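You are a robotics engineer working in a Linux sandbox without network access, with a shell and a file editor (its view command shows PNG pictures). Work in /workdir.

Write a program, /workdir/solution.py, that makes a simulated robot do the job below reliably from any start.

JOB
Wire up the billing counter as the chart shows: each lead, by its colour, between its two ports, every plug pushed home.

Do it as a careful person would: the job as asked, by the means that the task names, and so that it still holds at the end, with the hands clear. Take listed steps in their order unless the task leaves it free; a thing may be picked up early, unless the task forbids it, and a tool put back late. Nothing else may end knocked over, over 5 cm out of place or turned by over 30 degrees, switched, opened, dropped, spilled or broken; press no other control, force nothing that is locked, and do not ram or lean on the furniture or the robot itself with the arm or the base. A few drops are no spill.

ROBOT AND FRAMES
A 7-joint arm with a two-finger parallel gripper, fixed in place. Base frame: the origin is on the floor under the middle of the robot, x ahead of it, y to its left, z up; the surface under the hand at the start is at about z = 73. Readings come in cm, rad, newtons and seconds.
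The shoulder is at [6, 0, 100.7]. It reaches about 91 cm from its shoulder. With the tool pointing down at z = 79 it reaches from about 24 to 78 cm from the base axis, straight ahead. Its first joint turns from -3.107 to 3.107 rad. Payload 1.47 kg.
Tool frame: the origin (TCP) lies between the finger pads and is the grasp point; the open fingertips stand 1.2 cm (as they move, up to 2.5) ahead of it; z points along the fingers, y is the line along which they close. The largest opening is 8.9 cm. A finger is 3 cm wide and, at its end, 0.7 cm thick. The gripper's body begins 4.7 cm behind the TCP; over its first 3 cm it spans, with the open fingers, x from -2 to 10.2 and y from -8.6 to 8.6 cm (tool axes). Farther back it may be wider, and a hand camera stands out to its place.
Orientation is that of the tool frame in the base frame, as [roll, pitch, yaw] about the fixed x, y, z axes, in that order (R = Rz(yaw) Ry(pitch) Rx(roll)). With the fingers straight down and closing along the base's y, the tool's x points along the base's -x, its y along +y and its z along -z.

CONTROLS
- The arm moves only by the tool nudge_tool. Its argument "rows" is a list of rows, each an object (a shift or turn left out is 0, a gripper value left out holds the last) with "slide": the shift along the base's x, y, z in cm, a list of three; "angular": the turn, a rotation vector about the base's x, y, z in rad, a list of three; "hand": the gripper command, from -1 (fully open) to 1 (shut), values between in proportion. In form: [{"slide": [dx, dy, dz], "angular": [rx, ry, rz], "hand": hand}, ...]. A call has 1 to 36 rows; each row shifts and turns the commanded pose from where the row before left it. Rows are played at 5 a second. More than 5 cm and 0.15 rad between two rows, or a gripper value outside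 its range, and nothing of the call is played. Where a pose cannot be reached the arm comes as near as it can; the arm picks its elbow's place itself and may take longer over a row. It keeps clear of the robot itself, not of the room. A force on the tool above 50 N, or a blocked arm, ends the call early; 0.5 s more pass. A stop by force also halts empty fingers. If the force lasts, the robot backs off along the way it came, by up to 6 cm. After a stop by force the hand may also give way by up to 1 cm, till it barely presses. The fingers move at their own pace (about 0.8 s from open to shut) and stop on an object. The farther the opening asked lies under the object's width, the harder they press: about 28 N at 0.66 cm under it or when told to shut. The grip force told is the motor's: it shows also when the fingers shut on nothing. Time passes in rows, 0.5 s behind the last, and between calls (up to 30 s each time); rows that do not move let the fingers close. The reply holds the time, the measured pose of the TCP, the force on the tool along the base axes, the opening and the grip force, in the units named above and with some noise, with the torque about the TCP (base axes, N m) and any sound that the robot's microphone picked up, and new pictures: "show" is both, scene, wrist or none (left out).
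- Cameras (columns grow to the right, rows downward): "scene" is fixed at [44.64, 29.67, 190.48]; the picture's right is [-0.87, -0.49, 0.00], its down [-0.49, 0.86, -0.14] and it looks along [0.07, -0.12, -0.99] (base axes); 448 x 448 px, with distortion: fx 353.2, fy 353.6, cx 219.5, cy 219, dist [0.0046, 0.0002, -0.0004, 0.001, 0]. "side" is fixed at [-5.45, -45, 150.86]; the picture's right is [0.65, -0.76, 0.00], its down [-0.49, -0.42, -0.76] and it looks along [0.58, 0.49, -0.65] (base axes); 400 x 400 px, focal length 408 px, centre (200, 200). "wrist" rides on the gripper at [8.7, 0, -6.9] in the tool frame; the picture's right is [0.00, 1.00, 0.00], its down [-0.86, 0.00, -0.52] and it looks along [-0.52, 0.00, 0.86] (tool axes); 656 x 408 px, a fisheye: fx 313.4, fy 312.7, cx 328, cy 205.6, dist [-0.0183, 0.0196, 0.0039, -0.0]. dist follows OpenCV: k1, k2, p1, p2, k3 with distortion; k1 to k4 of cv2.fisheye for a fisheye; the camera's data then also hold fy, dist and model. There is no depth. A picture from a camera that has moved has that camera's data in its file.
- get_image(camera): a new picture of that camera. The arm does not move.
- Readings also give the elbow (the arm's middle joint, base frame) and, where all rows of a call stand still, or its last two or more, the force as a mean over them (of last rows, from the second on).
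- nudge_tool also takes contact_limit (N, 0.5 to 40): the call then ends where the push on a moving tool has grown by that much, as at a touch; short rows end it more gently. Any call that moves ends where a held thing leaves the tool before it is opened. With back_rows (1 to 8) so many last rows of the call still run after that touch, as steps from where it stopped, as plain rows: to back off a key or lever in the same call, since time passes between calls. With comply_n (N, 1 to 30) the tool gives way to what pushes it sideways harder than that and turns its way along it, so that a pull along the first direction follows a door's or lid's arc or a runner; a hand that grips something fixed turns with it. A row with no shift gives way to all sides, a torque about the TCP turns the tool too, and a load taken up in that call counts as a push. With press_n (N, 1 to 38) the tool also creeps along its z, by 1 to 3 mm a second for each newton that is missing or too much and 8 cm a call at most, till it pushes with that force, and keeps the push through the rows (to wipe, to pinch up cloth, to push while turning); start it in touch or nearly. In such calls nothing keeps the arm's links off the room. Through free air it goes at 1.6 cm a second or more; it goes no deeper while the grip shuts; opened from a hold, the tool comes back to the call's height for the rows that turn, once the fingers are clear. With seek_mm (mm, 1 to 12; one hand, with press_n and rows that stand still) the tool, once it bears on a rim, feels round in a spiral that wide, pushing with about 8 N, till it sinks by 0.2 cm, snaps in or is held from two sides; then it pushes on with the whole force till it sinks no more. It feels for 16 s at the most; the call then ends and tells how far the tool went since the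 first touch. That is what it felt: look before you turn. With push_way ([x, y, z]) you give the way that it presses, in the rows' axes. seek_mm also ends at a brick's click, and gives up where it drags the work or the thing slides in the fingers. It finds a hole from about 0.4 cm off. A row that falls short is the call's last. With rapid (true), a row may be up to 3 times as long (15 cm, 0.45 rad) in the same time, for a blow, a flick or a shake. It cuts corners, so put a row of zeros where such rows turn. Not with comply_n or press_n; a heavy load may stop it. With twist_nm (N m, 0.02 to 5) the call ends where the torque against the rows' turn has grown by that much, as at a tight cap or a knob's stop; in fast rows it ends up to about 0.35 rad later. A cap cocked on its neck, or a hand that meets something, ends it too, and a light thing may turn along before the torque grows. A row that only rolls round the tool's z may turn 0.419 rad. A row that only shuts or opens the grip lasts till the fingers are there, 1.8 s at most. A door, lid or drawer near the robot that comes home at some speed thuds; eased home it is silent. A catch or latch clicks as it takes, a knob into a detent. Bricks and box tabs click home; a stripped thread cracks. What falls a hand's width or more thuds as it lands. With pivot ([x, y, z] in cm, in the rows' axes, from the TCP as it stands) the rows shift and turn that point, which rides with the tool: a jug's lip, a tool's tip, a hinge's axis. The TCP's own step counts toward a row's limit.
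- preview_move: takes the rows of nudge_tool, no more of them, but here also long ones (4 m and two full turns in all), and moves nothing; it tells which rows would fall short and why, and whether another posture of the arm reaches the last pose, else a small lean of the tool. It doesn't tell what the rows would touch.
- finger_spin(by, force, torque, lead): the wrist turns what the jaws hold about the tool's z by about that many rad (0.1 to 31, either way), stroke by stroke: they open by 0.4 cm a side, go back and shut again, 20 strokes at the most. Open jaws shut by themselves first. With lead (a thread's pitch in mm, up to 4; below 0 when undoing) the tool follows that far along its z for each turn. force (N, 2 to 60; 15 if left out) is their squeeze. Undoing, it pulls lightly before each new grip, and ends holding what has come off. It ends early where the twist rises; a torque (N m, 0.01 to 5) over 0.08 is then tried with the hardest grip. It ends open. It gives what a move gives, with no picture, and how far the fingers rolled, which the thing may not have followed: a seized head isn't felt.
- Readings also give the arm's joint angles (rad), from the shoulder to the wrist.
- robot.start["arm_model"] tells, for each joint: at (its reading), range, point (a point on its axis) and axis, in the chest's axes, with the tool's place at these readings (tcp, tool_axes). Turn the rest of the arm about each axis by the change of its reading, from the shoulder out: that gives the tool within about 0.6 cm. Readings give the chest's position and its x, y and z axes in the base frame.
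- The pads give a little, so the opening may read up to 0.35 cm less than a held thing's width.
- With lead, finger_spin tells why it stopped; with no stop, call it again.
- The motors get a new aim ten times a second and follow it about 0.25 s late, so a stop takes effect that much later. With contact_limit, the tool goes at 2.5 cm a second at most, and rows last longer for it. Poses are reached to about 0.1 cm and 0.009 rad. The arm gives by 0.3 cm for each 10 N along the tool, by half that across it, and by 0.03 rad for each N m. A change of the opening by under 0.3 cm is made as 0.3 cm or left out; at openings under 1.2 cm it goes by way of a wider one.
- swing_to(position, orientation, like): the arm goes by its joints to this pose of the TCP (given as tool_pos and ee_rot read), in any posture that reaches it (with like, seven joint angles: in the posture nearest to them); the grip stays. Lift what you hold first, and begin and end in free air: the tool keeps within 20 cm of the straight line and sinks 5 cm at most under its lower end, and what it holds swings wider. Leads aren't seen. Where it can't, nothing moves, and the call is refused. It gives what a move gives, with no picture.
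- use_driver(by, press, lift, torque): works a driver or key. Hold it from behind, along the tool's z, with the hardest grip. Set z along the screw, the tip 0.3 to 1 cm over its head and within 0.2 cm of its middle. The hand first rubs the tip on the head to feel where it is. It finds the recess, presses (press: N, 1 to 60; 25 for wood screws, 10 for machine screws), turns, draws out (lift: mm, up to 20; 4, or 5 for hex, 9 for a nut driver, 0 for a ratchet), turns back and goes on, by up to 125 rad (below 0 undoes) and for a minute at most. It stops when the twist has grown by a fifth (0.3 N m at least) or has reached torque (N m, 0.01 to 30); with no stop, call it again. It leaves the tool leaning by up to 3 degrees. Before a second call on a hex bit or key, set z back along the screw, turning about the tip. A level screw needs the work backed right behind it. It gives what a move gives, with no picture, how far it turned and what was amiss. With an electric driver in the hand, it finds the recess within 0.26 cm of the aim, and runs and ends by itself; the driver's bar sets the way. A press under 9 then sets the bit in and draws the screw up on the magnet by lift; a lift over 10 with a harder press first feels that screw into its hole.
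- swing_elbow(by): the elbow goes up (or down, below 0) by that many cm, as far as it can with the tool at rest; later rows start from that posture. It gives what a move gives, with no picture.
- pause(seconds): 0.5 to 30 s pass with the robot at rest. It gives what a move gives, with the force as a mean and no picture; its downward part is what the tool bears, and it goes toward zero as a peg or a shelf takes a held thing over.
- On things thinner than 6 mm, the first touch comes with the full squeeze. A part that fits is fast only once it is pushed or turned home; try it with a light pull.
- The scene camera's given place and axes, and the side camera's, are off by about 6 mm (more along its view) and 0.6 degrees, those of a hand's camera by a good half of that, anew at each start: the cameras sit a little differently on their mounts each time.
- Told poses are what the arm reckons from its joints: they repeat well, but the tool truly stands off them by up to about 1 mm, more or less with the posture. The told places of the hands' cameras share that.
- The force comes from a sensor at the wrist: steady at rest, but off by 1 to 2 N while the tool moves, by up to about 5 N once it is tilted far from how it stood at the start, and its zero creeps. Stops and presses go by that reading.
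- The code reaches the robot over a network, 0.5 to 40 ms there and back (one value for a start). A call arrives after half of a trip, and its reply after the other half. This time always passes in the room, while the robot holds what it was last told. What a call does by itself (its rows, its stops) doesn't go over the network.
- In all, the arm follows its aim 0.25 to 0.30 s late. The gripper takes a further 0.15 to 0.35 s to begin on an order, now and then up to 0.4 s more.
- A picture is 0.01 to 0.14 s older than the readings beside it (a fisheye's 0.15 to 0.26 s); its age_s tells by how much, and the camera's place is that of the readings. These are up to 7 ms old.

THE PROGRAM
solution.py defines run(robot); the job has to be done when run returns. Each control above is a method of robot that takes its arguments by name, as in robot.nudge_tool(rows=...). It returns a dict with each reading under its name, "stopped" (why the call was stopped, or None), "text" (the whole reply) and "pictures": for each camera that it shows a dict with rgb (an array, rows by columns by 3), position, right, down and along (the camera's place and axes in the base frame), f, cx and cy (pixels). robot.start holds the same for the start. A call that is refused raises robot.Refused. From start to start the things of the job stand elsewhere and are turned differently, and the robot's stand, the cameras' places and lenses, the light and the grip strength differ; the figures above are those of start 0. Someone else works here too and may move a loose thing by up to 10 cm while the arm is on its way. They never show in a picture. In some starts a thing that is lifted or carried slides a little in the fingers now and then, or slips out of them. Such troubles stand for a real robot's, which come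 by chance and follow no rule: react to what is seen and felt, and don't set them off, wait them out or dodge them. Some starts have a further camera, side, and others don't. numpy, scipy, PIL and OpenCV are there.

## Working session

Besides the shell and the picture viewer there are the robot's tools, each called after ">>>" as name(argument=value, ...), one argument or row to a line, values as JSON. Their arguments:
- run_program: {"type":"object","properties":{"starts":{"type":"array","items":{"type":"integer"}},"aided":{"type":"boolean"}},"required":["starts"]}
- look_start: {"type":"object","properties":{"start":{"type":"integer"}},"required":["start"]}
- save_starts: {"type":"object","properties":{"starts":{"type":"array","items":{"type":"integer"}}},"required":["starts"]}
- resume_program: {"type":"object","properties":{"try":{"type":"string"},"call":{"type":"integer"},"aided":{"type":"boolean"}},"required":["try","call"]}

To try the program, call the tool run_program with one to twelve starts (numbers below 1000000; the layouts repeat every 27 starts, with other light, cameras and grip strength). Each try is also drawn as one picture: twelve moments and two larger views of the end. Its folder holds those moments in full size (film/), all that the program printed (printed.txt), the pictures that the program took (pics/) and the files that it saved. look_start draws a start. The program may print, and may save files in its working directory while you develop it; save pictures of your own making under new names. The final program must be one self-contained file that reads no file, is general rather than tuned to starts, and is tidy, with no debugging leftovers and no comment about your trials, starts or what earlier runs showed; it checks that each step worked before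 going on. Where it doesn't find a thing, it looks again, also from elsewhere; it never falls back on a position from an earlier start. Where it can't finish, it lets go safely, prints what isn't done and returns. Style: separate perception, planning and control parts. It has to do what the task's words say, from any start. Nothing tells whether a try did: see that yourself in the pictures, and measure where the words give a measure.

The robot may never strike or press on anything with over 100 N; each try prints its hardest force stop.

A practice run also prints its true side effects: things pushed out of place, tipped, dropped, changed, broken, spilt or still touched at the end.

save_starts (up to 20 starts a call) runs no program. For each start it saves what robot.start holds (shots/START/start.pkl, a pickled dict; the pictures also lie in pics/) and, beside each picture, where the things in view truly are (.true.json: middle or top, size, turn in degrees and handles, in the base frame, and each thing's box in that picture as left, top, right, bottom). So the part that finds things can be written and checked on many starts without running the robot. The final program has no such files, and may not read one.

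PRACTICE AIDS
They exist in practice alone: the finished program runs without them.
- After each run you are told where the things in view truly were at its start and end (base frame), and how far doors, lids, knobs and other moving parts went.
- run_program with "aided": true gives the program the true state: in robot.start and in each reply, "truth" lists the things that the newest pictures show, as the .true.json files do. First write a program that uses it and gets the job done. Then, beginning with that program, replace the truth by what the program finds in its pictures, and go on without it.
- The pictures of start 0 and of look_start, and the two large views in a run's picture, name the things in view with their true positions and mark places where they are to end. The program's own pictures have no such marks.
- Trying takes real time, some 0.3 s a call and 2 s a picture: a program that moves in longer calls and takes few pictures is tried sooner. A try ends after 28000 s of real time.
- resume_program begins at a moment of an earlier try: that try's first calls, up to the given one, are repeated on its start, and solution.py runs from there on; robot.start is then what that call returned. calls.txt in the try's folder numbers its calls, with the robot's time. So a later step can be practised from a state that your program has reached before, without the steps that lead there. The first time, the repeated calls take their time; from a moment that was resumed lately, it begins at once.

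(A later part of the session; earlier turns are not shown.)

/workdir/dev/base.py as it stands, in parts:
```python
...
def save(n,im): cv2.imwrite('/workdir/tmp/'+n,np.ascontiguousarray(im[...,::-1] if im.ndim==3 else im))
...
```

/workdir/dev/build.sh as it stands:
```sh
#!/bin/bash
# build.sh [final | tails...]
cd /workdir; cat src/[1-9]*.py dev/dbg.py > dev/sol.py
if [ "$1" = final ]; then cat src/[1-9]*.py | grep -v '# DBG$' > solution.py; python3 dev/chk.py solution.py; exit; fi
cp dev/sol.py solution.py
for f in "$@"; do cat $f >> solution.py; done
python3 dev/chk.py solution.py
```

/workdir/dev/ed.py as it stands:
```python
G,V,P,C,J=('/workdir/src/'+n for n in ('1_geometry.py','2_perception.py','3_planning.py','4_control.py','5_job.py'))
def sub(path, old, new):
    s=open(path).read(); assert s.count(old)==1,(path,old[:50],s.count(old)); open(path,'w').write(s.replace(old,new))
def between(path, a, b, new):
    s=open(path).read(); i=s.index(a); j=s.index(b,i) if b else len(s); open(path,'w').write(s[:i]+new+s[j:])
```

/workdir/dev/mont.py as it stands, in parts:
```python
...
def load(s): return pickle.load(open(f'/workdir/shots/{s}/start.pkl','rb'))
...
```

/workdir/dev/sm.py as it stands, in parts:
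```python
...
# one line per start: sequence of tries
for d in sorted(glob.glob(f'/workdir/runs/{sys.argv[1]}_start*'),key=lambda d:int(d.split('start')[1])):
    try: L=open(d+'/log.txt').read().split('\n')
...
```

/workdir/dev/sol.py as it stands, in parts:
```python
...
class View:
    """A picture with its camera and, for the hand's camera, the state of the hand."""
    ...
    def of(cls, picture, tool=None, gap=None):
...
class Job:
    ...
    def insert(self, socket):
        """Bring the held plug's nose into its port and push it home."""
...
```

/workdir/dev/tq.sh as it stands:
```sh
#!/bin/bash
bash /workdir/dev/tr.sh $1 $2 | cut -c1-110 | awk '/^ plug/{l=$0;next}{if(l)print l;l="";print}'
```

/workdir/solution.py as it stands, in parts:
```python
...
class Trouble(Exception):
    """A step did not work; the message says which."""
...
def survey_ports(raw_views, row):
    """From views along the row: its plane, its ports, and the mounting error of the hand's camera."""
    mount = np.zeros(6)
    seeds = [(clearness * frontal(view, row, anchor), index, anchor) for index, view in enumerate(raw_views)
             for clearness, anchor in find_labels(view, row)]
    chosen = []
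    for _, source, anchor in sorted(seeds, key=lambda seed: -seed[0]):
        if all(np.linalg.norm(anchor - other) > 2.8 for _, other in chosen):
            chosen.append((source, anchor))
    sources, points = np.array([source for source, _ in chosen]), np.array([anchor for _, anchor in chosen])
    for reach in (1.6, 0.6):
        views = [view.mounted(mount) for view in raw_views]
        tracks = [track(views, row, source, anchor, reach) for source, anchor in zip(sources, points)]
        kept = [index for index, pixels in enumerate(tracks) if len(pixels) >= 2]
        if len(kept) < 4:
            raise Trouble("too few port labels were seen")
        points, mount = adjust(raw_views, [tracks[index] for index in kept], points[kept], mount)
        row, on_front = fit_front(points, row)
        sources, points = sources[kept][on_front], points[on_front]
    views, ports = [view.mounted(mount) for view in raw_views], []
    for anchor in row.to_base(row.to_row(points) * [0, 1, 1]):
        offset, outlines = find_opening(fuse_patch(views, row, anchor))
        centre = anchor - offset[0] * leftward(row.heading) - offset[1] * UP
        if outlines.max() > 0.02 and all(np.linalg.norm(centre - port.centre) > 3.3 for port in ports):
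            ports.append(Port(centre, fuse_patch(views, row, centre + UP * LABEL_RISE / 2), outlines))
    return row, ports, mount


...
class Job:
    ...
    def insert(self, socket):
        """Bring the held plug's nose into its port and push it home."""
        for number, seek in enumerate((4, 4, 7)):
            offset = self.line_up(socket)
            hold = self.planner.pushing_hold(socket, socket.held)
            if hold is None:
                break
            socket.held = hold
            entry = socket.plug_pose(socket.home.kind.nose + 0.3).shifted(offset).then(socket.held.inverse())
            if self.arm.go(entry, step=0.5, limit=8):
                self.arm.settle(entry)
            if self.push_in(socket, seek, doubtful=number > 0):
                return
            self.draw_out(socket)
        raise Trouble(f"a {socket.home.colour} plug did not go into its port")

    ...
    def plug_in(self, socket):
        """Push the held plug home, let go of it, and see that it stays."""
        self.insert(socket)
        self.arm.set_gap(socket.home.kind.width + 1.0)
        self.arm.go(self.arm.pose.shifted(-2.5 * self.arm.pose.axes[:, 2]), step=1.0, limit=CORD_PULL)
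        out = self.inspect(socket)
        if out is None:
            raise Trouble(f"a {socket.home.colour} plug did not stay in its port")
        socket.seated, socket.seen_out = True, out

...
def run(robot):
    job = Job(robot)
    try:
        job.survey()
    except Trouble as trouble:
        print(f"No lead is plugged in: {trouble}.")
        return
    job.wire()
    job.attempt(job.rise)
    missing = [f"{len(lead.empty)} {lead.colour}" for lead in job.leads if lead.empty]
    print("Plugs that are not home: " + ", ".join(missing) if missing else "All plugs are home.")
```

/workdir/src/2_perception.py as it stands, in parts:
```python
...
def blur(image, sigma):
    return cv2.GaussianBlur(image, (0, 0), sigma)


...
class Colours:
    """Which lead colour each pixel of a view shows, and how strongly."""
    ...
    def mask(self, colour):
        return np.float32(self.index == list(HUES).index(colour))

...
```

>>> run_program(
  starts=[51,52,53,54,55,56,57,58,59,60,61,62],
)

```text
start 51: the program ran to its end; ended at 2382 s after 809 calls; force stops 0; side effects: none; picture: runs/036_start51/film.png
truly, at the start (base frame, cm): yellow lead middle [50.1, 26.2, 73.4]; yellow plug middle [59.8, 36.6, 73.7], turned -57.0 degrees; yellow plug middle [63.8, 30.6, 73.7], turned -57.0 degrees; blue lead middle [45.5, 19.4, 73.4]; blue plug middle [59.4, 21.5, 73.7], turned -97.0 degrees; blue plug middle [58.6, 14.3, 73.6], turned -96.0 degrees; purple lead middle [44.1, -1.1, 73.3]; purple plug middle [56.0, 6.6, 73.6], turned -72.0 degrees; purple plug middle [58.2, -0.3, 73.6], turned -72.0 degrees; green lead middle [46.7, -14.7, 73.4]; green plug middle [58.1, -7.0, 73.7], turned -64.0 degrees; green plug middle [61.3, -13.5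, 73.7], turned -64.0 degrees; red lead middle [31.8, -16.9, 73.1]; red plug middle [45.8, -15.2, 73.7], turned -98.0 degrees; red plug middle [44.8, -22.3, 73.7], turned -98.0 degrees; orange lead middle [48.9, -32.1, 73.3]
truly, at the end (base frame, cm): yellow lead middle [55.0, 15.3, 78.8]; yellow plug middle [65.1, 24.5, 77.0], turned -89.0 degrees; yellow plug middle [65.1, 0.3, 83.4], turned -91.0 degrees; blue lead middle [56.5, 19.7, 79.0]; blue plug middle [64.9, 34.5, 77.0], turned 90.0 degrees; blue plug middle [64.8, 4.6, 83.3], turned -95.0 degrees; purple lead middle [55.0, 10.4, 79.3]; purple plug middle [64.9, 14.6, 76.9], turned -93.0 degrees; purple plug middle [64.9, -3.9, 83.4], turned -92.0 degrees; green lead middle [52.3, -18.9, 74.7]; green plug middle [65.1, -18.2, 77.0], turned -90.0 degrees; green plug middle [65.1, -26.4, 77.0], turned -92.0 degrees; red lead middle [54.9, -27.9, 76.9]; red plug middle [64.9, -12.4, 83.3], turned -90.0 degrees; red plug middle [65.0, -44.4, 76.9], turned -91.0 degrees; orange lead middle [53.2, -20.3, 76.8]
Setback: the fingers came down on something.
Setback: the fingers came down on something.
Setback: the fingers came down on something.
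Setback: the plug slipped out of the fingers.
Setback: the fingers did not close on the plug as planned.
Setback: the blue cord was not where it had been seen.
Setback: the lead caught on something.
Setback: the fingers did not close on the plug as planned.
Setback: the lead caught on something.
All plugs are home.

start 52: the program ran to its end; ended at 1100 s after 414 calls; force stops 0; side effects: none; picture: runs/036_start52/film.png
truly, at the start (base frame, cm): yellow lead middle [27.2, 37.9, 73.3]; yellow plug middle [40.8, 33.4, 73.7], turned -123.0 degrees; yellow plug middle [36.9, 27.4, 73.7], turned -123.0 degrees; blue lead middle [31.0, 23.3, 73.3]; blue plug middle [44.9, 20.8, 73.6], turned -115.0 degrees; blue plug middle [41.8, 14.3, 73.6], turned -115.0 degrees; purple lead middle [34.0, 11.0, 73.3]; purple plug middle [48.8, 10.5, 73.6], turned -125.0 degrees; purple plug middle [44.6, 4.6, 73.6], turned -125.0 degrees; green lead middle [30.5, -16.1, 73.3]; green plug middle [44.2, -12.1, 73.7], turned -88.0 degrees; green plug middle [44.5, -19.3, 73.7], turned -88.0 degrees; red lead middle [31.3, -26.8, 73.3]; red plug middle [45.5, -28.2, 73.7], turned -111.0 degrees; red plug middle [42.8, -34.8, 73.7], turned -112.0 degrees; orange lead middle [34.3, -50.4, 73.3]
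truly, at the end (base frame, cm): yellow lead middle [43.3, 11.6, 76.8]; yellow plug middle [55.1, 24.5, 77.0], turned -90.0 degrees; yellow plug middle [55.1, 0.2, 83.4], turned -90.0 degrees; blue lead middle [44.5, 18.9, 76.6]; blue plug middle [54.9, 34.5, 77.0], turned -89.0 degrees; blue plug middle [54.9, 4.5, 83.4], turned -90.0 degrees; purple lead middle [43.5, 1.8, 76.5]; purple plug middle [54.9, 14.5, 76.9], turned -90.0 degrees; purple plug middle [54.9, -4.0, 83.3], turned -90.0 degrees; green lead middle [41.6, -22.8, 74.8]; green plug middle [55.1, -18.2, 77.0], turned -90.0 degrees; green plug middle [55.1, -26.5, 77.0], turned -90.0 degrees; red lead middle [45.1, -27.8, 76.7]; red plug middle [55.0, -12.4, 83.4], turned -90.0 degrees; red plug middle [55.0, -44.5, 77.0], turned -91.0 degrees; orange lead middle [43.1, -19.9, 77.0]
All plugs are home.

start 53: the program ran to its end; ended at 1341 s after 489 calls; force stops 0; side effects: none; picture: runs/036_start53/film.png
truly, at the start (base frame, cm): yellow lead middle [34.8, 36.0, 73.4]; yellow plug middle [48.4, 40.0, 73.7], turned -89.0 degrees; yellow plug middle [48.7, 32.8, 73.7], turned -88.0 degrees; blue lead middle [42.1, 29.3, 73.3]; blue plug middle [56.2, 28.2, 73.6], turned -109.0 degrees; blue plug middle [53.8, 21.4, 73.6], turned -109.0 degrees; purple lead middle [34.8, 6.7, 73.3]; purple plug middle [48.7, 9.3, 73.6], turned -94.0 degrees; purple plug middle [48.2, 2.1, 73.6], turned -94.0 degrees; green lead middle [40.0, -10.0, 73.3]; green plug middle [54.3, -9.2, 73.7], turned -100.0 degrees; green plug middle [52.8, -16.2, 73.7], turned -104.0 degrees; red lead middle [38.6, -19.4, 73.3]; red plug middle [52.2, -20.8, 73.7], turned -111.0 degrees; red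 plug middle [50.5, -27.4, 73.7], turned -116.0 degrees; orange lead middle [40.1, -36.7, 73.3]
truly, at the end (base frame, cm): yellow lead middle [48.2, 16.6, 76.9]; yellow plug middle [60.1, 29.5, 77.0], turned -89.0 degrees; yellow plug middle [60.1, 5.2, 83.4], turned -90.0 degrees; blue lead middle [49.6, 23.5, 76.4]; blue plug middle [59.9, 39.5, 76.9], turned -89.0 degrees; blue plug middle [59.9, 9.4, 83.3], turned -90.0 degrees; purple lead middle [47.5, 9.9, 76.9]; purple plug middle [59.9, 19.4, 77.0], turned -88.0 degrees; purple plug middle [59.9, 1.0, 83.4], turned -90.0 degrees; green lead middle [46.6, -17.4, 74.6]; green plug middle [60.1, -13.2, 77.0], turned -90.0 degrees; green plug middle [60.1, -21.5, 77.0], turned -90.0 degrees; red lead middle [50.2, -22.9, 78.1]; red plug middle [60.0, -7.4, 83.4], turned -90.0 degrees; red plug middle [59.9, -39.5, 77.0], turned -91.0 degrees; orange lead middle [48.2, -14.7, 76.9]
Setback: the plug slipped out of the fingers.
Setback: no plug of the lead can be reached.
Setback: no plug of the lead can be reached.
Setback: no plug of the lead can be reached.
All plugs are home.

start 54: the program ran to its end; ended at 1159 s after 423 calls; force stops 0; side effects: none; picture: runs/036_start54/film.png
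truly, at the start (base frame, cm): yellow lead middle [34.6, 40.2, 73.4]; yellow plug middle [46.5, 48.9, 73.7], turned -66.0 degrees; yellow plug middle [48.0, 42.4, 73.8], turned -64.0 degrees; blue lead middle [42.4, 34.3, 73.3]; blue plug middle [56.4, 34.1, 73.6], turned -100.0 degrees; blue plug middle [54.6, 27.2, 73.6], turned -106.0 degrees; purple lead middle [36.5, 10.2, 73.4]; purple plug middle [49.9, 14.8, 73.6], turned -86.0 degrees; purple plug middle [50.2, 7.5, 73.6], turned -85.0 degrees; green lead middle [42.5, 4.1, 73.3]; green plug middle [56.6, 1.9, 73.7], turned -114.0 degrees; green plug middle [53.7, -4.7, 73.7], turned -114.0 degrees; red lead middle [35.6, -16.5, 73.3]; red plug middle [46.8, -8.0, 73.7], turned -68.0 degrees; red plug middle [49.6, -14.7, 73.7], turned -68.0 degrees; orange lead middle [34.1, -26.5, 73.3]
truly, at the end (base frame, cm): yellow lead middle [48.3, 26.5, 76.6]; yellow plug middle [60.1, 39.5, 77.0], turned -89.0 degrees; yellow plug middle [60.1, 15.3, 83.4], turned -90.0 degrees; blue lead middle [49.4, 33.6, 76.6]; blue plug middle [59.9, 49.5, 76.9], turned -89.0 degrees; blue plug middle [59.9, 19.4, 83.3], turned -90.0 degrees; purple lead middle [47.6, 20.5, 76.9]; purple plug middle [59.9, 29.5, 76.9], turned -90.0 degrees; purple plug middle [59.9, 11.0, 83.4], turned -90.0 degrees; green lead middle [47.9, -2.9, 75.3]; green plug middle [60.1, -3.2, 77.0], turned -91.0 degrees; green plug middle [60.1, -11.4, 77.0], turned -91.0 degrees; red lead middle [50.7, -12.0, 76.8]; red plug middle [60.0, 2.6, 83.4], turned -90.0 degrees; red plug middle [60.0, -29.4, 77.0], turned -91.0 degrees; orange lead middle [49.3, -7.5, 77.2]
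All plugs are home.

start 55: the program ran to its end; ended at 1369 s after 478 calls; force stops 0; side effects: none; picture: runs/036_start55/film.png
truly, at the start (base frame, cm): yellow lead middle [43.4, 57.9, 73.3]; yellow plug middle [57.7, 58.4, 73.7], turned -103.0 degrees; yellow plug middle [56.1, 51.4, 73.7], turned -102.0 degrees; blue lead middle [38.5, 47.8, 73.3]; blue plug middle [51.5, 42.4, 73.6], turned -127.0 degrees; blue plug middle [47.1, 36.6, 73.6], turned -127.0 degrees; purple lead middle [38.6, 31.7, 73.3]; purple plug middle [52.0, 27.4, 73.6], turned -123.0 degrees; purple plug middle [48.1, 21.3, 73.6], turned -123.0 degrees; green lead middle [38.4, 14.4, 73.3]; green plug middle [52.6, 13.1, 73.7], turned -110.0 degrees; green plug middle [50.2, 6.3, 73.7], turned -110.0 degrees; red lead middle [38.6, -3.8, 73.3]; red plug middle [52.5, -5.8, 73.7], turned -113.0 degrees; red plug middle [49.7, -12.4, 73.7], turned -113.0 degrees; orange lead middle [43.0, -17.8, 73.3]
truly, at the end (base frame, cm): yellow lead middle [48.3, 31.7, 76.7]; yellow plug middle [60.1, 44.5, 77.0], turned -89.0 degrees; yellow plug middle [60.1, 20.3, 83.4], turned -90.0 degrees; blue lead middle [49.3, 39.0, 76.7]; blue plug middle [59.9, 54.5, 76.9], turned -90.0 degrees; blue plug middle [59.9, 24.5, 83.4], turned -91.0 degrees; purple lead middle [47.6, 24.4, 76.7]; purple plug middle [59.9, 34.5, 76.9], turned -89.0 degrees; purple plug middle [59.9, 16.0, 83.4], turned -90.0 degrees; green lead middle [46.6, -2.6, 74.7]; green plug middle [60.1, 1.8, 77.0], turned -90.0 degrees; green plug middle [60.1, -6.5, 77.0], turned -90.0 degrees; red lead middle [50.1, -7.8, 76.6]; red plug middle [59.9, 7.6, 83.4], turned -90.0 degrees; red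 plug middle [59.9, -24.4, 76.9], turned -91.0 degrees; orange lead middle [48.3, 0.1, 76.8]
Setback: the fingers did not close on the plug as planned.
All plugs are home.

start 56: the program ran to its end; ended at 1628 s after 577 calls; force stops 0; side effects: none; picture: runs/036_start56/film.png
truly, at the start (base frame, cm): yellow lead middle [40.1, 42.8, 73.3]; yellow plug middle [54.2, 44.9, 73.7], turned -96.0 degrees; yellow plug middle [53.4, 37.7, 73.7], turned -96.0 degrees; blue lead middle [42.1, 22.2, 73.3]; blue plug middle [55.4, 26.8, 73.6], turned -86.0 degrees; blue plug middle [56.0, 19.7, 73.6], turned -86.0 degrees; purple lead middle [39.1, 11.7, 73.3]; purple plug middle [53.1, 9.6, 73.6], turned -113.0 degrees; purple plug middle [50.2, 3.0, 73.6], turned -113.0 degrees; green lead middle [41.1, -6.2, 73.3]; green plug middle [54.6, -1.9, 73.7], turned -87.0 degrees; green plug middle [55.0, -9.1, 73.7], turned -87.0 degrees; red lead middle [38.7, -16.8, 73.4]; red plug middle [52.7, -12.8, 73.7], turned -91.0 degrees; red plug middle [51.8, -19.9, 73.7], turned -87.0 degrees; orange lead middle [36.3, -26.1, 73.4]
truly, at the end (base frame, cm): yellow lead middle [48.2, 22.1, 76.8]; yellow plug middle [60.1, 34.5, 77.0], turned -89.0 degrees; yellow plug middle [60.1, 10.3, 83.4], turned -91.0 degrees; blue lead middle [49.5, 28.4, 76.5]; blue plug middle [59.9, 44.5, 76.9], turned -89.0 degrees; blue plug middle [59.9, 14.4, 83.3], turned -90.0 degrees; purple lead middle [47.5, 14.9, 76.9]; purple plug middle [59.9, 24.5, 77.0], turned -88.0 degrees; purple plug middle [59.9, 6.0, 83.3], turned -90.0 degrees; green lead middle [47.3, -9.1, 75.3]; green plug middle [60.1, -8.2, 77.0], turned -91.0 degrees; green plug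 middle [60.1, -16.4, 77.0], turned -92.0 degrees; red lead middle [52.4, -15.6, 78.3]; red plug middle [59.9, -2.4, 83.3], turned -90.0 degrees; red plug middle [59.9, -34.3, 77.0], turned -94.0 degrees; orange lead middle [51.4, -12.6, 77.6]
Setback: a orange plug did not go into its port.
All plugs are home.

start 57: the program ran to its end; ended at 1347 s after 500 calls; force stops 0; side effects: none; picture: runs/036_start57/film.png
truly, at the start (base frame, cm): yellow lead middle [37.1, 39.3, 73.4]; yellow plug middle [48.2, 47.9, 73.7], turned -66.0 degrees; yellow plug middle [51.4, 41.5, 73.8], turned -67.0 degrees; blue lead middle [39.4, 36.9, 73.4]; blue plug middle [53.3, 33.6, 73.6], turned -115.0 degrees; blue plug middle [49.7, 27.4, 73.6], turned -121.0 degrees; purple lead middle [35.7, 21.8, 73.3]; purple plug middle [49.8, 21.2, 73.6], turned -107.0 degrees; purple plug middle [47.7, 14.3, 73.6], turned -107.0 degrees; green lead middle [27.5, 5.9, 73.3]; green plug middle [41.0, 10.1, 73.7], turned -87.0 degrees; green plug middle [41.4, 2.9, 73.7], turned -87.0 degrees; red lead middle [38.4, -13.6, 73.3]; red plug middle [51.9, -9.5, 73.7], turned -88.0 degrees; red plug middle [52.2, -16.7, 73.7], turned -88.0 degrees; orange lead middle [44.4, -43.0, 73.3]
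truly, at the end (base frame, cm): yellow lead middle [43.4, 26.9, 76.4]; yellow plug middle [55.1, 39.5, 77.0], turned -88.0 degrees; yellow plug middle [55.1, 15.3, 83.4], turned -91.0 degrees; blue lead middle [44.7, 33.8, 76.4]; blue plug middle [54.9, 49.5, 77.0], turned -89.0 degrees; blue plug middle [54.9, 19.4, 83.3], turned -90.0 degrees; purple lead middle [42.5, 19.5, 76.8]; purple plug middle [54.9, 29.5, 76.9], turned -90.0 degrees; purple plug middle [54.9, 11.0, 83.3], turned -90.0 degrees; green lead middle [41.8, -5.7, 74.6]; green plug middle [55.1, -3.1, 77.0], turned -91.0 degrees; green plug middle [55.1, -11.5, 77.0], turned -91.0 degrees; red lead middle [45.4, -12.7, 76.6]; red plug middle [55.0, 2.6, 83.4], turned -90.0 degrees; red plug middle [54.9, -29.5, 76.9], turned -90.0 degrees; orange lead middle [43.7, -7.1, 76.7]
Setback: the lead caught on something.
All plugs are home.

start 58: the program ran to its end; ended at 1056 s after 391 calls; force stops 0; side effects: none; picture: runs/036_start58/film.png
truly, at the start (base frame, cm): yellow lead middle [29.9, 46.3, 73.3]; yellow plug middle [43.2, 51.4, 73.7], turned -84.0 degrees; yellow plug middle [44.0, 44.2, 73.7], turned -84.0 degrees; blue lead middle [35.0, 27.1, 73.3]; blue plug middle [47.9, 32.6, 73.6], turned -82.0 degrees; blue plug middle [49.0, 25.5, 73.6], turned -82.0 degrees; purple lead middle [31.3, 15.0, 73.3]; purple plug middle [44.7, 20.9, 73.6], turned -79.0 degrees; purple plug middle [44.7, 14.3, 73.6], turned -78.0 degrees; green lead middle [35.1, 6.0, 73.4]; green plug middle [49.3, 7.3, 73.7], turned -99.0 degrees; green plug middle [48.1, 0.4, 73.7], turned -105.0 degrees; red lead middle [35.4, -8.1, 73.3]; red plug middle [48.4, -13.6,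 73.7], turned -128.0 degrees; red plug middle [44.0, -19.3, 73.7], turned -128.0 degrees; orange lead middle [37.5, -26.3, 73.3]
truly, at the end (base frame, cm): yellow lead middle [43.3, 27.9, 76.7]; yellow plug middle [55.1, 39.5, 77.0], turned -91.0 degrees; yellow plug middle [55.1, 15.2, 83.4], turned -90.0 degrees; blue lead middle [44.8, 33.1, 76.6]; blue plug middle [54.9, 49.5, 77.0], turned -89.0 degrees; blue plug middle [54.9, 19.4, 83.4], turned -90.0 degrees; purple lead middle [42.6, 19.6, 76.8]; purple plug middle [54.9, 29.5, 77.0], turned -89.0 degrees; purple plug middle [54.9, 11.0, 83.4], turned -90.0 degrees; green lead middle [41.6, -6.9, 74.7]; green plug middle [55.1, -3.2, 77.0], turned -90.0 degrees; green plug middle [55.1, -11.5, 77.0], turned -91.0 degrees; red lead middle [45.1, -12.9, 76.6]; red plug middle [54.9, 2.6, 83.3], turned -90.0 degrees; red plug middle [55.0, -29.5, 77.0], turned -90.0 degrees; orange lead middle [43.2, -5.0, 76.9]
All plugs are home.

start 59: the program ran to its end; ended at 1601 s after 583 calls; force stops 0; side effects: none; picture: runs/036_start59/film.png
truly, at the start (base frame, cm): yellow lead middle [13.5, 47.1, 73.3]; yellow plug middle [12.0, 61.3, 73.7], turned -9.0 degrees; yellow plug middle [19.1, 60.3, 73.7], turned -9.0 degrees; blue lead middle [19.2, 34.5, 73.3]; blue plug middle [21.6, 49.0, 73.6], turned -19.0 degrees; blue plug middle [27.3, 45.0, 73.6], turned -27.0 degrees; purple lead middle [31.5, 34.2, 73.3]; purple plug middle [37.0, 47.1, 73.6], turned -36.0 degrees; purple plug middle [42.8, 42.8, 73.6], turned -42.0 degrees; green lead middle [38.0, 19.2, 73.3]; green plug middle [47.4, 29.9, 73.7], turned -56.0 degrees; green plug middle [51.4, 24.0, 73.7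], turned -56.0 degrees; red lead middle [59.6, 8.6, 73.8]; red plug middle [59.5, 22.6, 73.7], turned -15.0 degrees; red plug middle [66.5, 20.7, 73.7], turned -15.0 degrees; orange lead middle [50.0, 4.3, 73.3]
truly, at the end (base frame, cm): yellow lead middle [28.5, 47.3, 76.9]; yellow plug middle [28.7, 63.4, 77.0], turned -44.0 degrees; yellow plug middle [45.9, 46.2, 83.4], turned -46.0 degrees; blue lead middle [25.9, 51.2, 76.8]; blue plug middle [21.5, 70.3, 76.9], turned -45.0 degrees; blue plug middle [42.8, 49.0, 83.3], turned -45.0 degrees; purple lead middle [34.1, 40.3, 76.7]; purple plug middle [35.7, 56.2, 77.0], turned -44.0 degrees; purple plug middle [48.7, 43.1, 83.3], turned -46.0 degrees; green lead middle [49.8, 26.1, 75.9]; green plug middle [58.9, 33.2, 77.0], turned -45.0 degrees; green plug middle [64.8, 27.3, 77.0], turned -46.0 degrees; red lead middle [57.7, 20.2, 77.2]; red plug middle [54.7, 37.2, 83.3], turned -45.0 degrees; red plug middle [77.3, 14.5, 77.0], turned -47.0 degrees; orange lead middle [53.4, 22.7, 77.3]
Setback: a pose was out of the arm's reach.
Setback: a orange plug did not go into its port.
All plugs are home.

start 60: the program ran to its end; ended at 1211 s after 440 calls; force stops 0; side effects: none; picture: runs/036_start60/film.png
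truly, at the start (base frame, cm): yellow lead middle [45.4, 31.9, 73.3]; yellow plug middle [54.1, 43.2, 73.7], turned -52.0 degrees; yellow plug middle [58.5, 37.6, 73.7], turned -52.0 degrees; blue lead middle [28.6, 14.4, 73.2]; blue plug middle [42.7, 14.7, 73.6], turned -103.0 degrees; blue plug middle [41.0, 7.8, 73.6], turned -104.0 degrees; purple lead middle [41.1, 8.2, 73.3]; purple plug middle [55.0, 10.5, 73.6], turned -95.0 degrees; purple plug middle [54.4, 3.3, 73.6], turned -95.0 degrees; green lead middle [42.9, -14.2, 73.7]; green plug middle [52.0, -3.5, 73.7], turned -55.0 degrees; green plug middle [56.1, -9.4, 73.7], turned -55.0 degrees; red lead middle [31.9, -16.0, 73.3]; red plug middle [45.8, -18.2, 73.7], turned -114.0 degrees; red plug middle [42.9, -24.8, 73.7], turned -114.0 degrees; orange lead middle [42.9, -35.6, 73.3]
truly, at the end (base frame, cm): yellow lead middle [50.8, 15.4, 75.7]; yellow plug middle [60.1, 29.5, 77.0], turned -90.0 degrees; yellow plug middle [60.1, 5.2, 83.4], turned -90.0 degrees; blue lead middle [52.2, 21.4, 76.9]; blue plug middle [59.9, 39.4, 77.0], turned -87.0 degrees; blue plug middle [59.9, 9.4, 83.4], turned -90.0 degrees; purple lead middle [48.5, 11.5, 76.5]; purple plug middle [59.9, 19.5, 77.0], turned -90.0 degrees; purple plug middle [59.9, 1.0, 83.4], turned -90.0 degrees; green lead middle [46.7, -17.3, 75.0]; green plug middle [60.1, -13.2, 77.0], turned -90.0 degrees; green plug middle [60.2, -21.5, 77.0], turned -90.0 degrees; red lead middle [50.1, -22.9, 76.6]; red plug middle [60.0, -7.4, 83.4], turned -90.0 degrees; red plug middle [59.9, -39.5, 76.9], turned -91.0 degrees; orange lead middle [48.1, -15.0, 77.2]
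All plugs are home.

start 61: the program ran to its end; ended at 1399 s after 475 calls; force stops 0; side effects: none; picture: runs/036_start61/film.png
truly, at the start (base frame, cm): yellow lead middle [-2.5, 60.3, 73.3]; yellow plug middle [8.6, 69.2, 73.7], turned -66.0 degrees; yellow plug middle [11.6, 62.7, 73.7], turned -66.0 degrees; blue lead middle [19.5, 47.6, 73.3]; blue plug middle [27.4, 59.3, 73.6], turned -49.0 degrees; blue plug middle [32.1, 53.8, 73.6], turned -49.0 degrees; purple lead middle [26.7, 35.9, 73.3]; purple plug middle [34.1, 47.9, 73.6], turned -46.0 degrees; purple plug middle [39.1, 42.6, 73.6], turned -46.0 degrees; green lead middle [37.2, 27.5, 73.3]; green plug middle [42.5, 40.7, 73.7], turned -37.0 degrees; green plug middle [48.3, 36.4, 73.7], turned -37.0 degrees; red lead middle [47.4, 13.6, 73.3]; red plug middle [53.8, 26.1, 73.7], turned -42.0 degrees; red plug middle [59.1, 21.3, 73.7], turned -42.0 degrees; orange lead middle [62.4, -5.0, 73.3]
truly, at the end (base frame, cm): yellow lead middle [25.8, 49.4, 76.8]; yellow plug middle [25.2, 66.9, 77.0], turned -44.0 degrees; yellow plug middle [42.3, 49.7, 83.4], turned -46.0 degrees; blue lead middle [22.0, 55.2, 76.4]; blue plug middle [18.0, 73.8, 77.0], turned -43.0 degrees; blue plug middle [39.3, 52.6, 83.3], turned -45.0 degrees; purple lead middle [30.3, 44.0, 76.9]; purple plug middle [32.1, 59.7, 77.0], turned -44.0 degrees; purple plug middle [45.2, 46.6, 83.3], turned -46.0 degrees; green lead middle [49.0, 24.0, 74.7]; green plug middle [55.4, 36.7, 77.0], turned -45.0 degrees; green plug middle [61.3, 30.8, 77.0], turned -45.0 degrees; red lead middle [55.1, 22.8, 76.7]; red plug middle [51.2, 40.7, 83.4], turned -45.0 degrees; red plug middle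 [73.8, 18.0, 77.0], turned -46.0 degrees; orange lead middle [48.1, 27.2, 76.9]
All plugs are home.

start 62: the program ran to its end; ended at 1379 s after 496 calls; force stops 0; side effects: none; picture: runs/036_start62/film.png
truly, at the start (base frame, cm): yellow lead middle [31.2, 43.3, 73.3]; yellow plug middle [45.3, 45.8, 73.7], turned -94.0 degrees; yellow plug middle [44.7, 38.6, 73.7], turned -94.0 degrees; blue lead middle [34.2, 27.9, 73.4]; blue plug middle [48.3, 29.2, 73.6], turned -102.0 degrees; blue plug middle [46.9, 22.0, 73.6], turned -98.0 degrees; purple lead middle [43.8, 22.0, 73.3]; purple plug middle [58.0, 23.9, 73.6], turned -96.0 degrees; purple plug middle [56.6, 16.8, 73.6], turned -96.0 degrees; green lead middle [40.4, -5.6, 73.3]; green plug middle [53.7, -0.9, 73.7], turned -92.0 degrees; green plug middle [54.5, -8.3, 73.7], turned -84.0 degrees; red lead middle [30.1, -7.7, 73.3]; red plug middle [43.4, -4.7, 73.7], turned -98.0 degrees; red plug middle [44.0, -12.2, 73.7], turned -92.0 degrees; orange lead middle [33.2, -27.6, 73.3]
truly, at the end (base frame, cm): yellow lead middle [48.3, 21.7, 76.8]; yellow plug middle [60.1, 34.5, 76.9], turned -89.0 degrees; yellow plug middle [60.1, 10.2, 83.4], turned -91.0 degrees; blue lead middle [49.4, 28.8, 76.6]; blue plug middle [59.9, 44.5, 76.9], turned -89.0 degrees; blue plug middle [59.9, 14.4, 83.4], turned -90.0 degrees; purple lead middle [47.6, 14.3, 76.7]; purple plug middle [59.9, 24.5, 77.0], turned -89.0 degrees; purple plug middle [59.9, 6.0, 83.3], turned -90.0 degrees; green lead middle [46.8, -14.3, 74.7]; green plug middle [60.1, -8.2, 77.0], turned -89.0 degrees; green plug middle [60.1, -16.5, 77.0], turned -90.0 degrees; red lead middle [50.7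, -16.4, 76.9]; red plug middle [59.9, -2.4, 83.5], turned -90.0 degrees; red plug middle [59.9, -34.4, 77.0], turned -93.0 degrees; orange lead middle [48.0, -9.9, 77.0]
All plugs are home.
```

```bash
cd /workdir; ls runs/036_start51 runs/036_start51/film; ls runs/036_start51/pics | tail -5; rm -rf dev/src_036; cp -r src dev/src_036; cp solution.py dev/final_036.py
```

```text
runs/036_start51:
calls.txt
film
film.png
pics
printed.txt
solution.py

runs/036_start51/film:
00_0s.png
01_53s.png
02_132s.png
03_237s.png
04_367s.png
05_566s.png
06_821s.png
07_1016s.png
08_1258s.png
09_1646s.png
10_2027s.png
11_2382s.png
872_wrist.png
874_wrist.json
874_wrist.png
877_wrist.json
877_wrist.png
```

View /workdir/runs/036_start51/film.png

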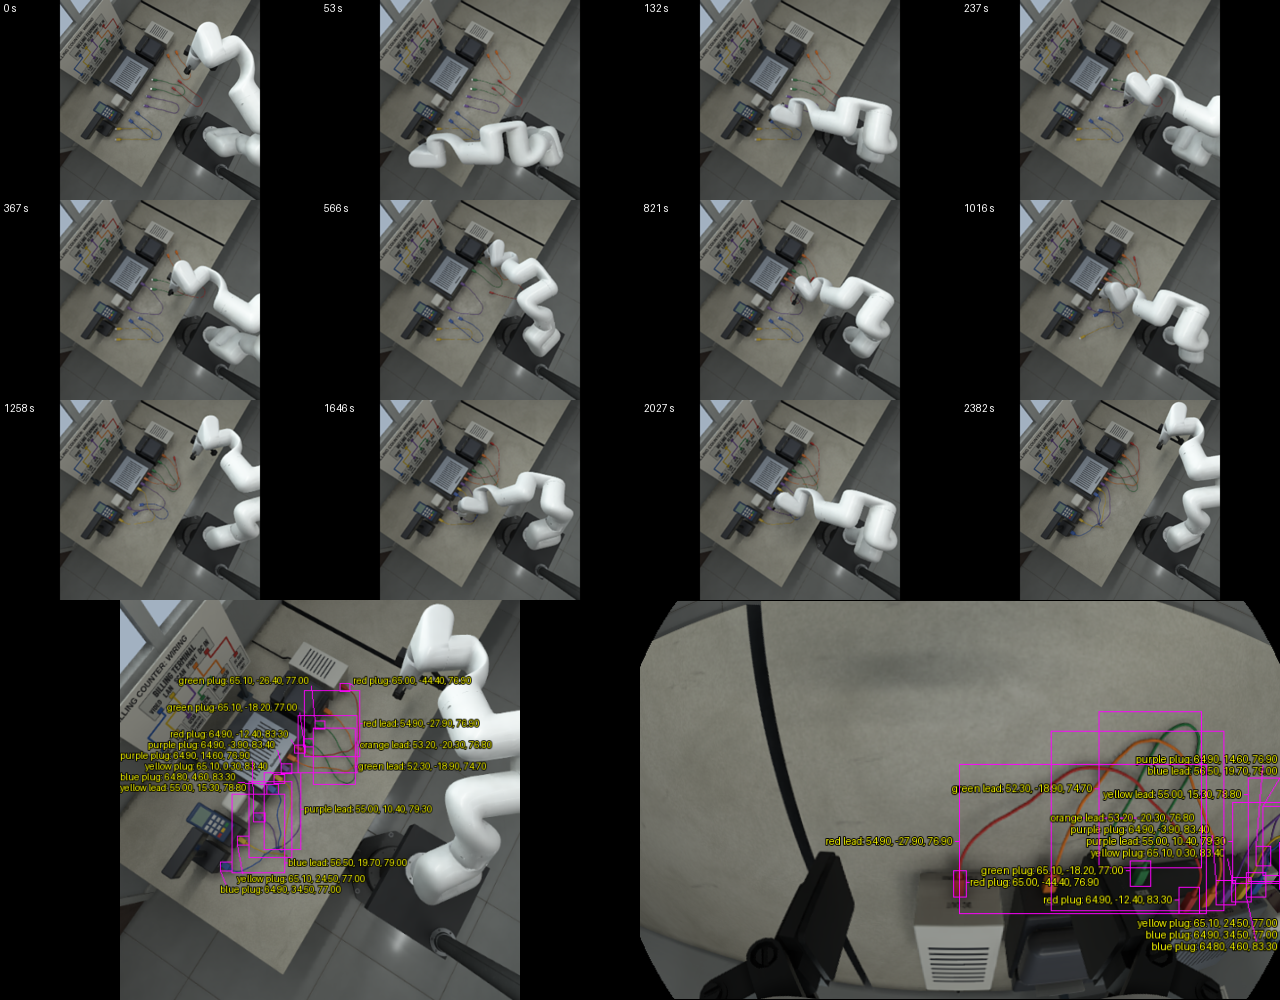

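```bash
cd /workdir; cat runs/036_start51/pics/874_wrist.json | head -c 700; echo; tail -3 runs/036_start51/calls.txt | cut -c1-300
cat > dev/orange.py <<'E'
"""orange.py RUN : crops of both orange plugs from each try's last close views, and their measured stand-out"""
import sys, glob, json, re
sys.path.insert(0, '/workdir/dev')
import numpy as np, cv2
from PIL import Image
import importlib.util
spec = importlib.util.spec_from_file_location('fin', '/workdir/dev/final_036.py'); S = importlib.util.module_from_spec(spec); sys.modules['fin']=S; spec.loader.exec_module(S)
tiles=[]
for d in sorted(glob.glob(f'/workdir/runs/{sys.argv[1]}_start*'), key=lambda s:int(s.split('start')[1])):
    files = sorted(glob.glob(d+'/pics/*_wrist.json'), key=lambda s:int(s.split('/')[-1].split('_')[0]))[-14:]
    found=[]
    for f in files:
        m=json.load(open(f)); m['rgb']=np.array(Image.open(f[:-4]+'png').convert('RGB'))
        v=S.View.of(m); c=S.Colours(v)
        b=S.blur(c.mask('orange'),4.0); y,x=np.unravel_index(b.argmax(),b.shape)
        # the look that is centred on an orange plug
        if b.max()>0.8: found.append((abs(x-328),int(f.split('/')[-1].split('_')[0]),x,y,m['rgb']))
    found=sorted(sorted(found,key=lambda t:t[0])[:2],key=lambda t:t[1])
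    for _,k,x,y,rgb in found:
        p=cv2.copyMakeBorder(rgb,100,100,100,100,cv2.BORDER_CONSTANT)
        t=p[y+100-50:y+100+50,x+100-80:x+100+80][::-1,::-1].copy()
        t=np.clip(t.astype(float)*1.6,0,255).astype(np.uint8)
        t=cv2.resize(t,None,fx=1.6,fy=1.6,interpolation=cv2.INTER_CUBIC)
        cv2.putText(t,f"{d.split('start')[1]}:{k}",(3,14),0,0.5,(255,255,255),1); tiles.append(t)
while len(tiles)%6: tiles.append(np.zeros_like(tiles[0]))
Image.fromarray(np.vstack([np.hstack(tiles[i:i+6]) for i in range(0,len(tiles),6)])).save('/workdir/tmp/orange.png')
E
python3 dev/orange.py 036
```

```text
{"position": [50.44, -32.37, 93.6], "right": [-0.0018, 1.0, -0.0033], "down": [0.5893, 0.0037, 0.8078], "along": [0.8078, -0.0004, -0.5893], "f": 313.4, "cx": 328.0, "cy": 205.6, "fy": 312.7, "dist": [-0.0183, 0.0196, 0.0039, -0.0], "model": "fisheye", "age_s": 0.222}
807 2372.3 s nudge_tool
808 2373.7 s nudge_tool
809 2381.7 s nudge_tool
```

View /workdir/tmp/orange.png

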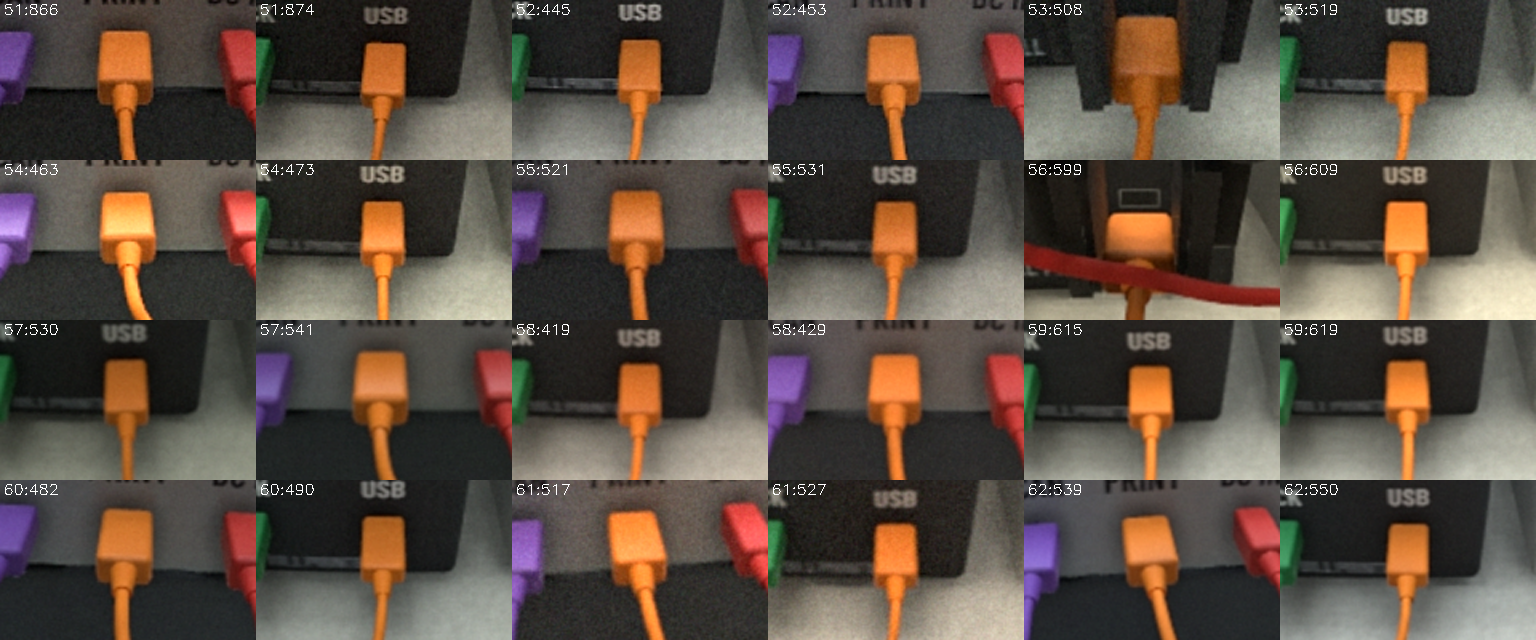

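```bash
cd /workdir; python3 - <<'E'
import glob, numpy as np, cv2
from PIL import Image
rows=[]
for s in (53,56,59):
    fs=sorted(glob.glob(f'runs/036_start{s}/pics/*_wrist.png'),key=lambda f:int(f.split('/')[-1].split('_')[0]))[-12:]
    ts=[]
    for f in fs[4:8]:
        im=np.array(Image.open(f).convert('RGB'))[::-1,::-1][60:260,158:498]
        im=np.clip(im*1.5,0,255).astype(np.uint8).copy(); cv2.putText(im,f"{s}:{f.split('/')[-1][:3]}",(3,14),0,0.5,(255,255,255),1); ts.append(im)
    rows.append(np.hstack(ts))
Image.fromarray(np.vstack(rows)).save('tmp/orange2.png')
E
```

```text
(no output)
```

View /workdir/tmp/orange2.png

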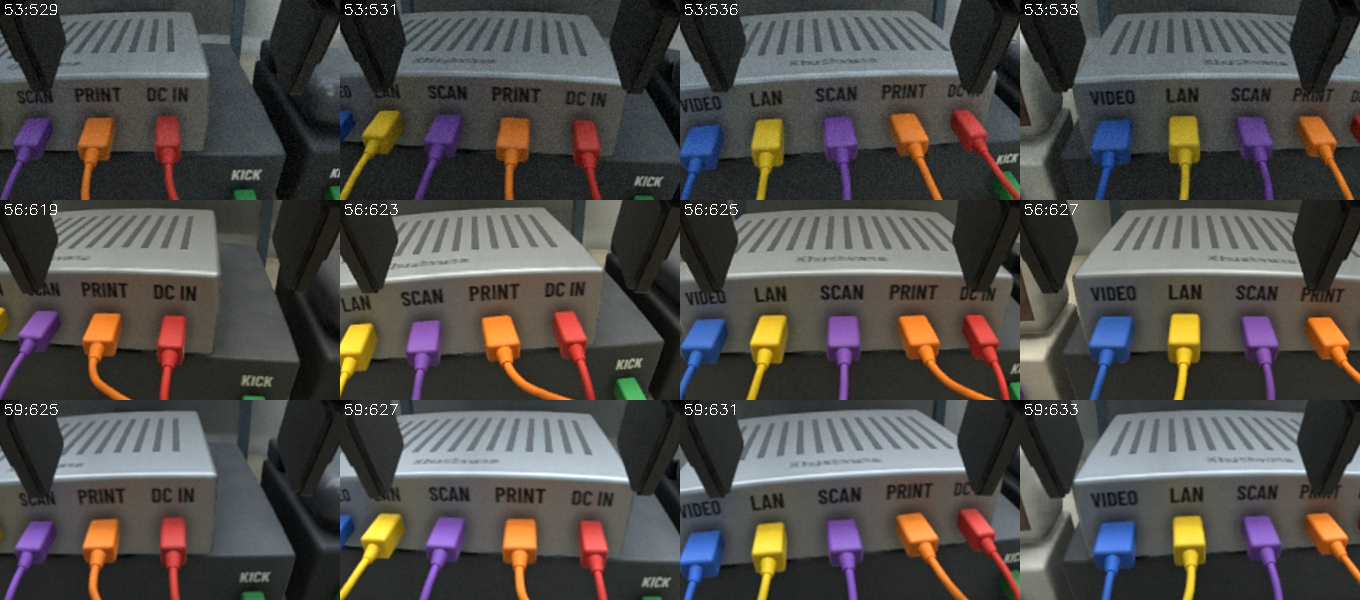

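```bash
cd /workdir/dev; python3 - <<'E'
from ed import *
sub(J,'f"a {socket.home.colour} plug did not go into its port"','f"the {socket.home.colour} plug did not go into its port"')
sub(J,'f"a {socket.home.colour} plug did not stay in its port"','f"the {socket.home.colour} plug did not stay in its port"')
sub(J,'''    missing = [f"{len(lead.empty)} {lead.colour}" for lead in job.leads if lead.empty]
    print("Plugs that are not home: " + ", ".join(missing) if missing else "All plugs are home.")''',
'''    missing = [f"{end} {lead.colour}" for lead in job.leads
               for end, socket in zip(("left", "right"), lead.sockets) if not socket.checked]
    print("Plugs that were not seen to be home: " + ", ".join(missing) if missing else "All plugs are home.")''')
sub(V,'''    return row, ports, mount
''','''    if not ports:
        raise Trouble("no ports were found under the labels")
    return row, ports, mount
''')
E
cd ..; bash dev/build.sh final; diff dev/final_036.py solution.py; awk 'length>120' solution.py; grep -c 'dbg\|DBG\|keep(' solution.py; grep -n '#' solution.py | grep -v '# ---\|# ===' | cut -c1-150; python3 -c "import solution"; rm -rf __pycache__; cp solution.py dev/final_037.py
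```

```text
528a529,530
>     if not ports:
>         raise Trouble("no ports were found under the labels")
1971c1973
<         raise Trouble(f"a {socket.home.colour} plug did not go into its port")
---
>         raise Trouble(f"the {socket.home.colour} plug did not go into its port")
1997c1999
<             raise Trouble(f"a {socket.home.colour} plug did not stay in its port")
---
>             raise Trouble(f"the {socket.home.colour} plug did not stay in its port")
2101,2102c2103,2105
<     missing = [f"{len(lead.empty)} {lead.colour}" for lead in job.leads if lead.empty]
<     print("Plugs that are not home: " + ", ".join(missing) if missing else "All plugs are home.")
---
>     missing = [f"{end} {lead.colour}" for lead in job.leads
>                for end, socket in zip(("left", "right"), lead.sockets) if not socket.checked]
>     print("Plugs that were not seen to be home: " + ", ".join(missing) if missing else "All plugs are home.")
0
18:# Geometry: frames, cameras and the shapes of the hand and the plugs
238:# Perception: colours, the row of devices, its ports, the chart and the plugs
783:        image = np.uint8(2.0 ** colours.index * (1 - own_pixels(colours, plug, cord)))  # one bit for each colour
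813:# Planning: postures, viewpoints, grasps and the order of the work
1440:# Control: moving, looking, gripping and pushing
1591:# The job
1610:        self.trail = []  # the poses by which the thing in the fingers was brought from the counter
```

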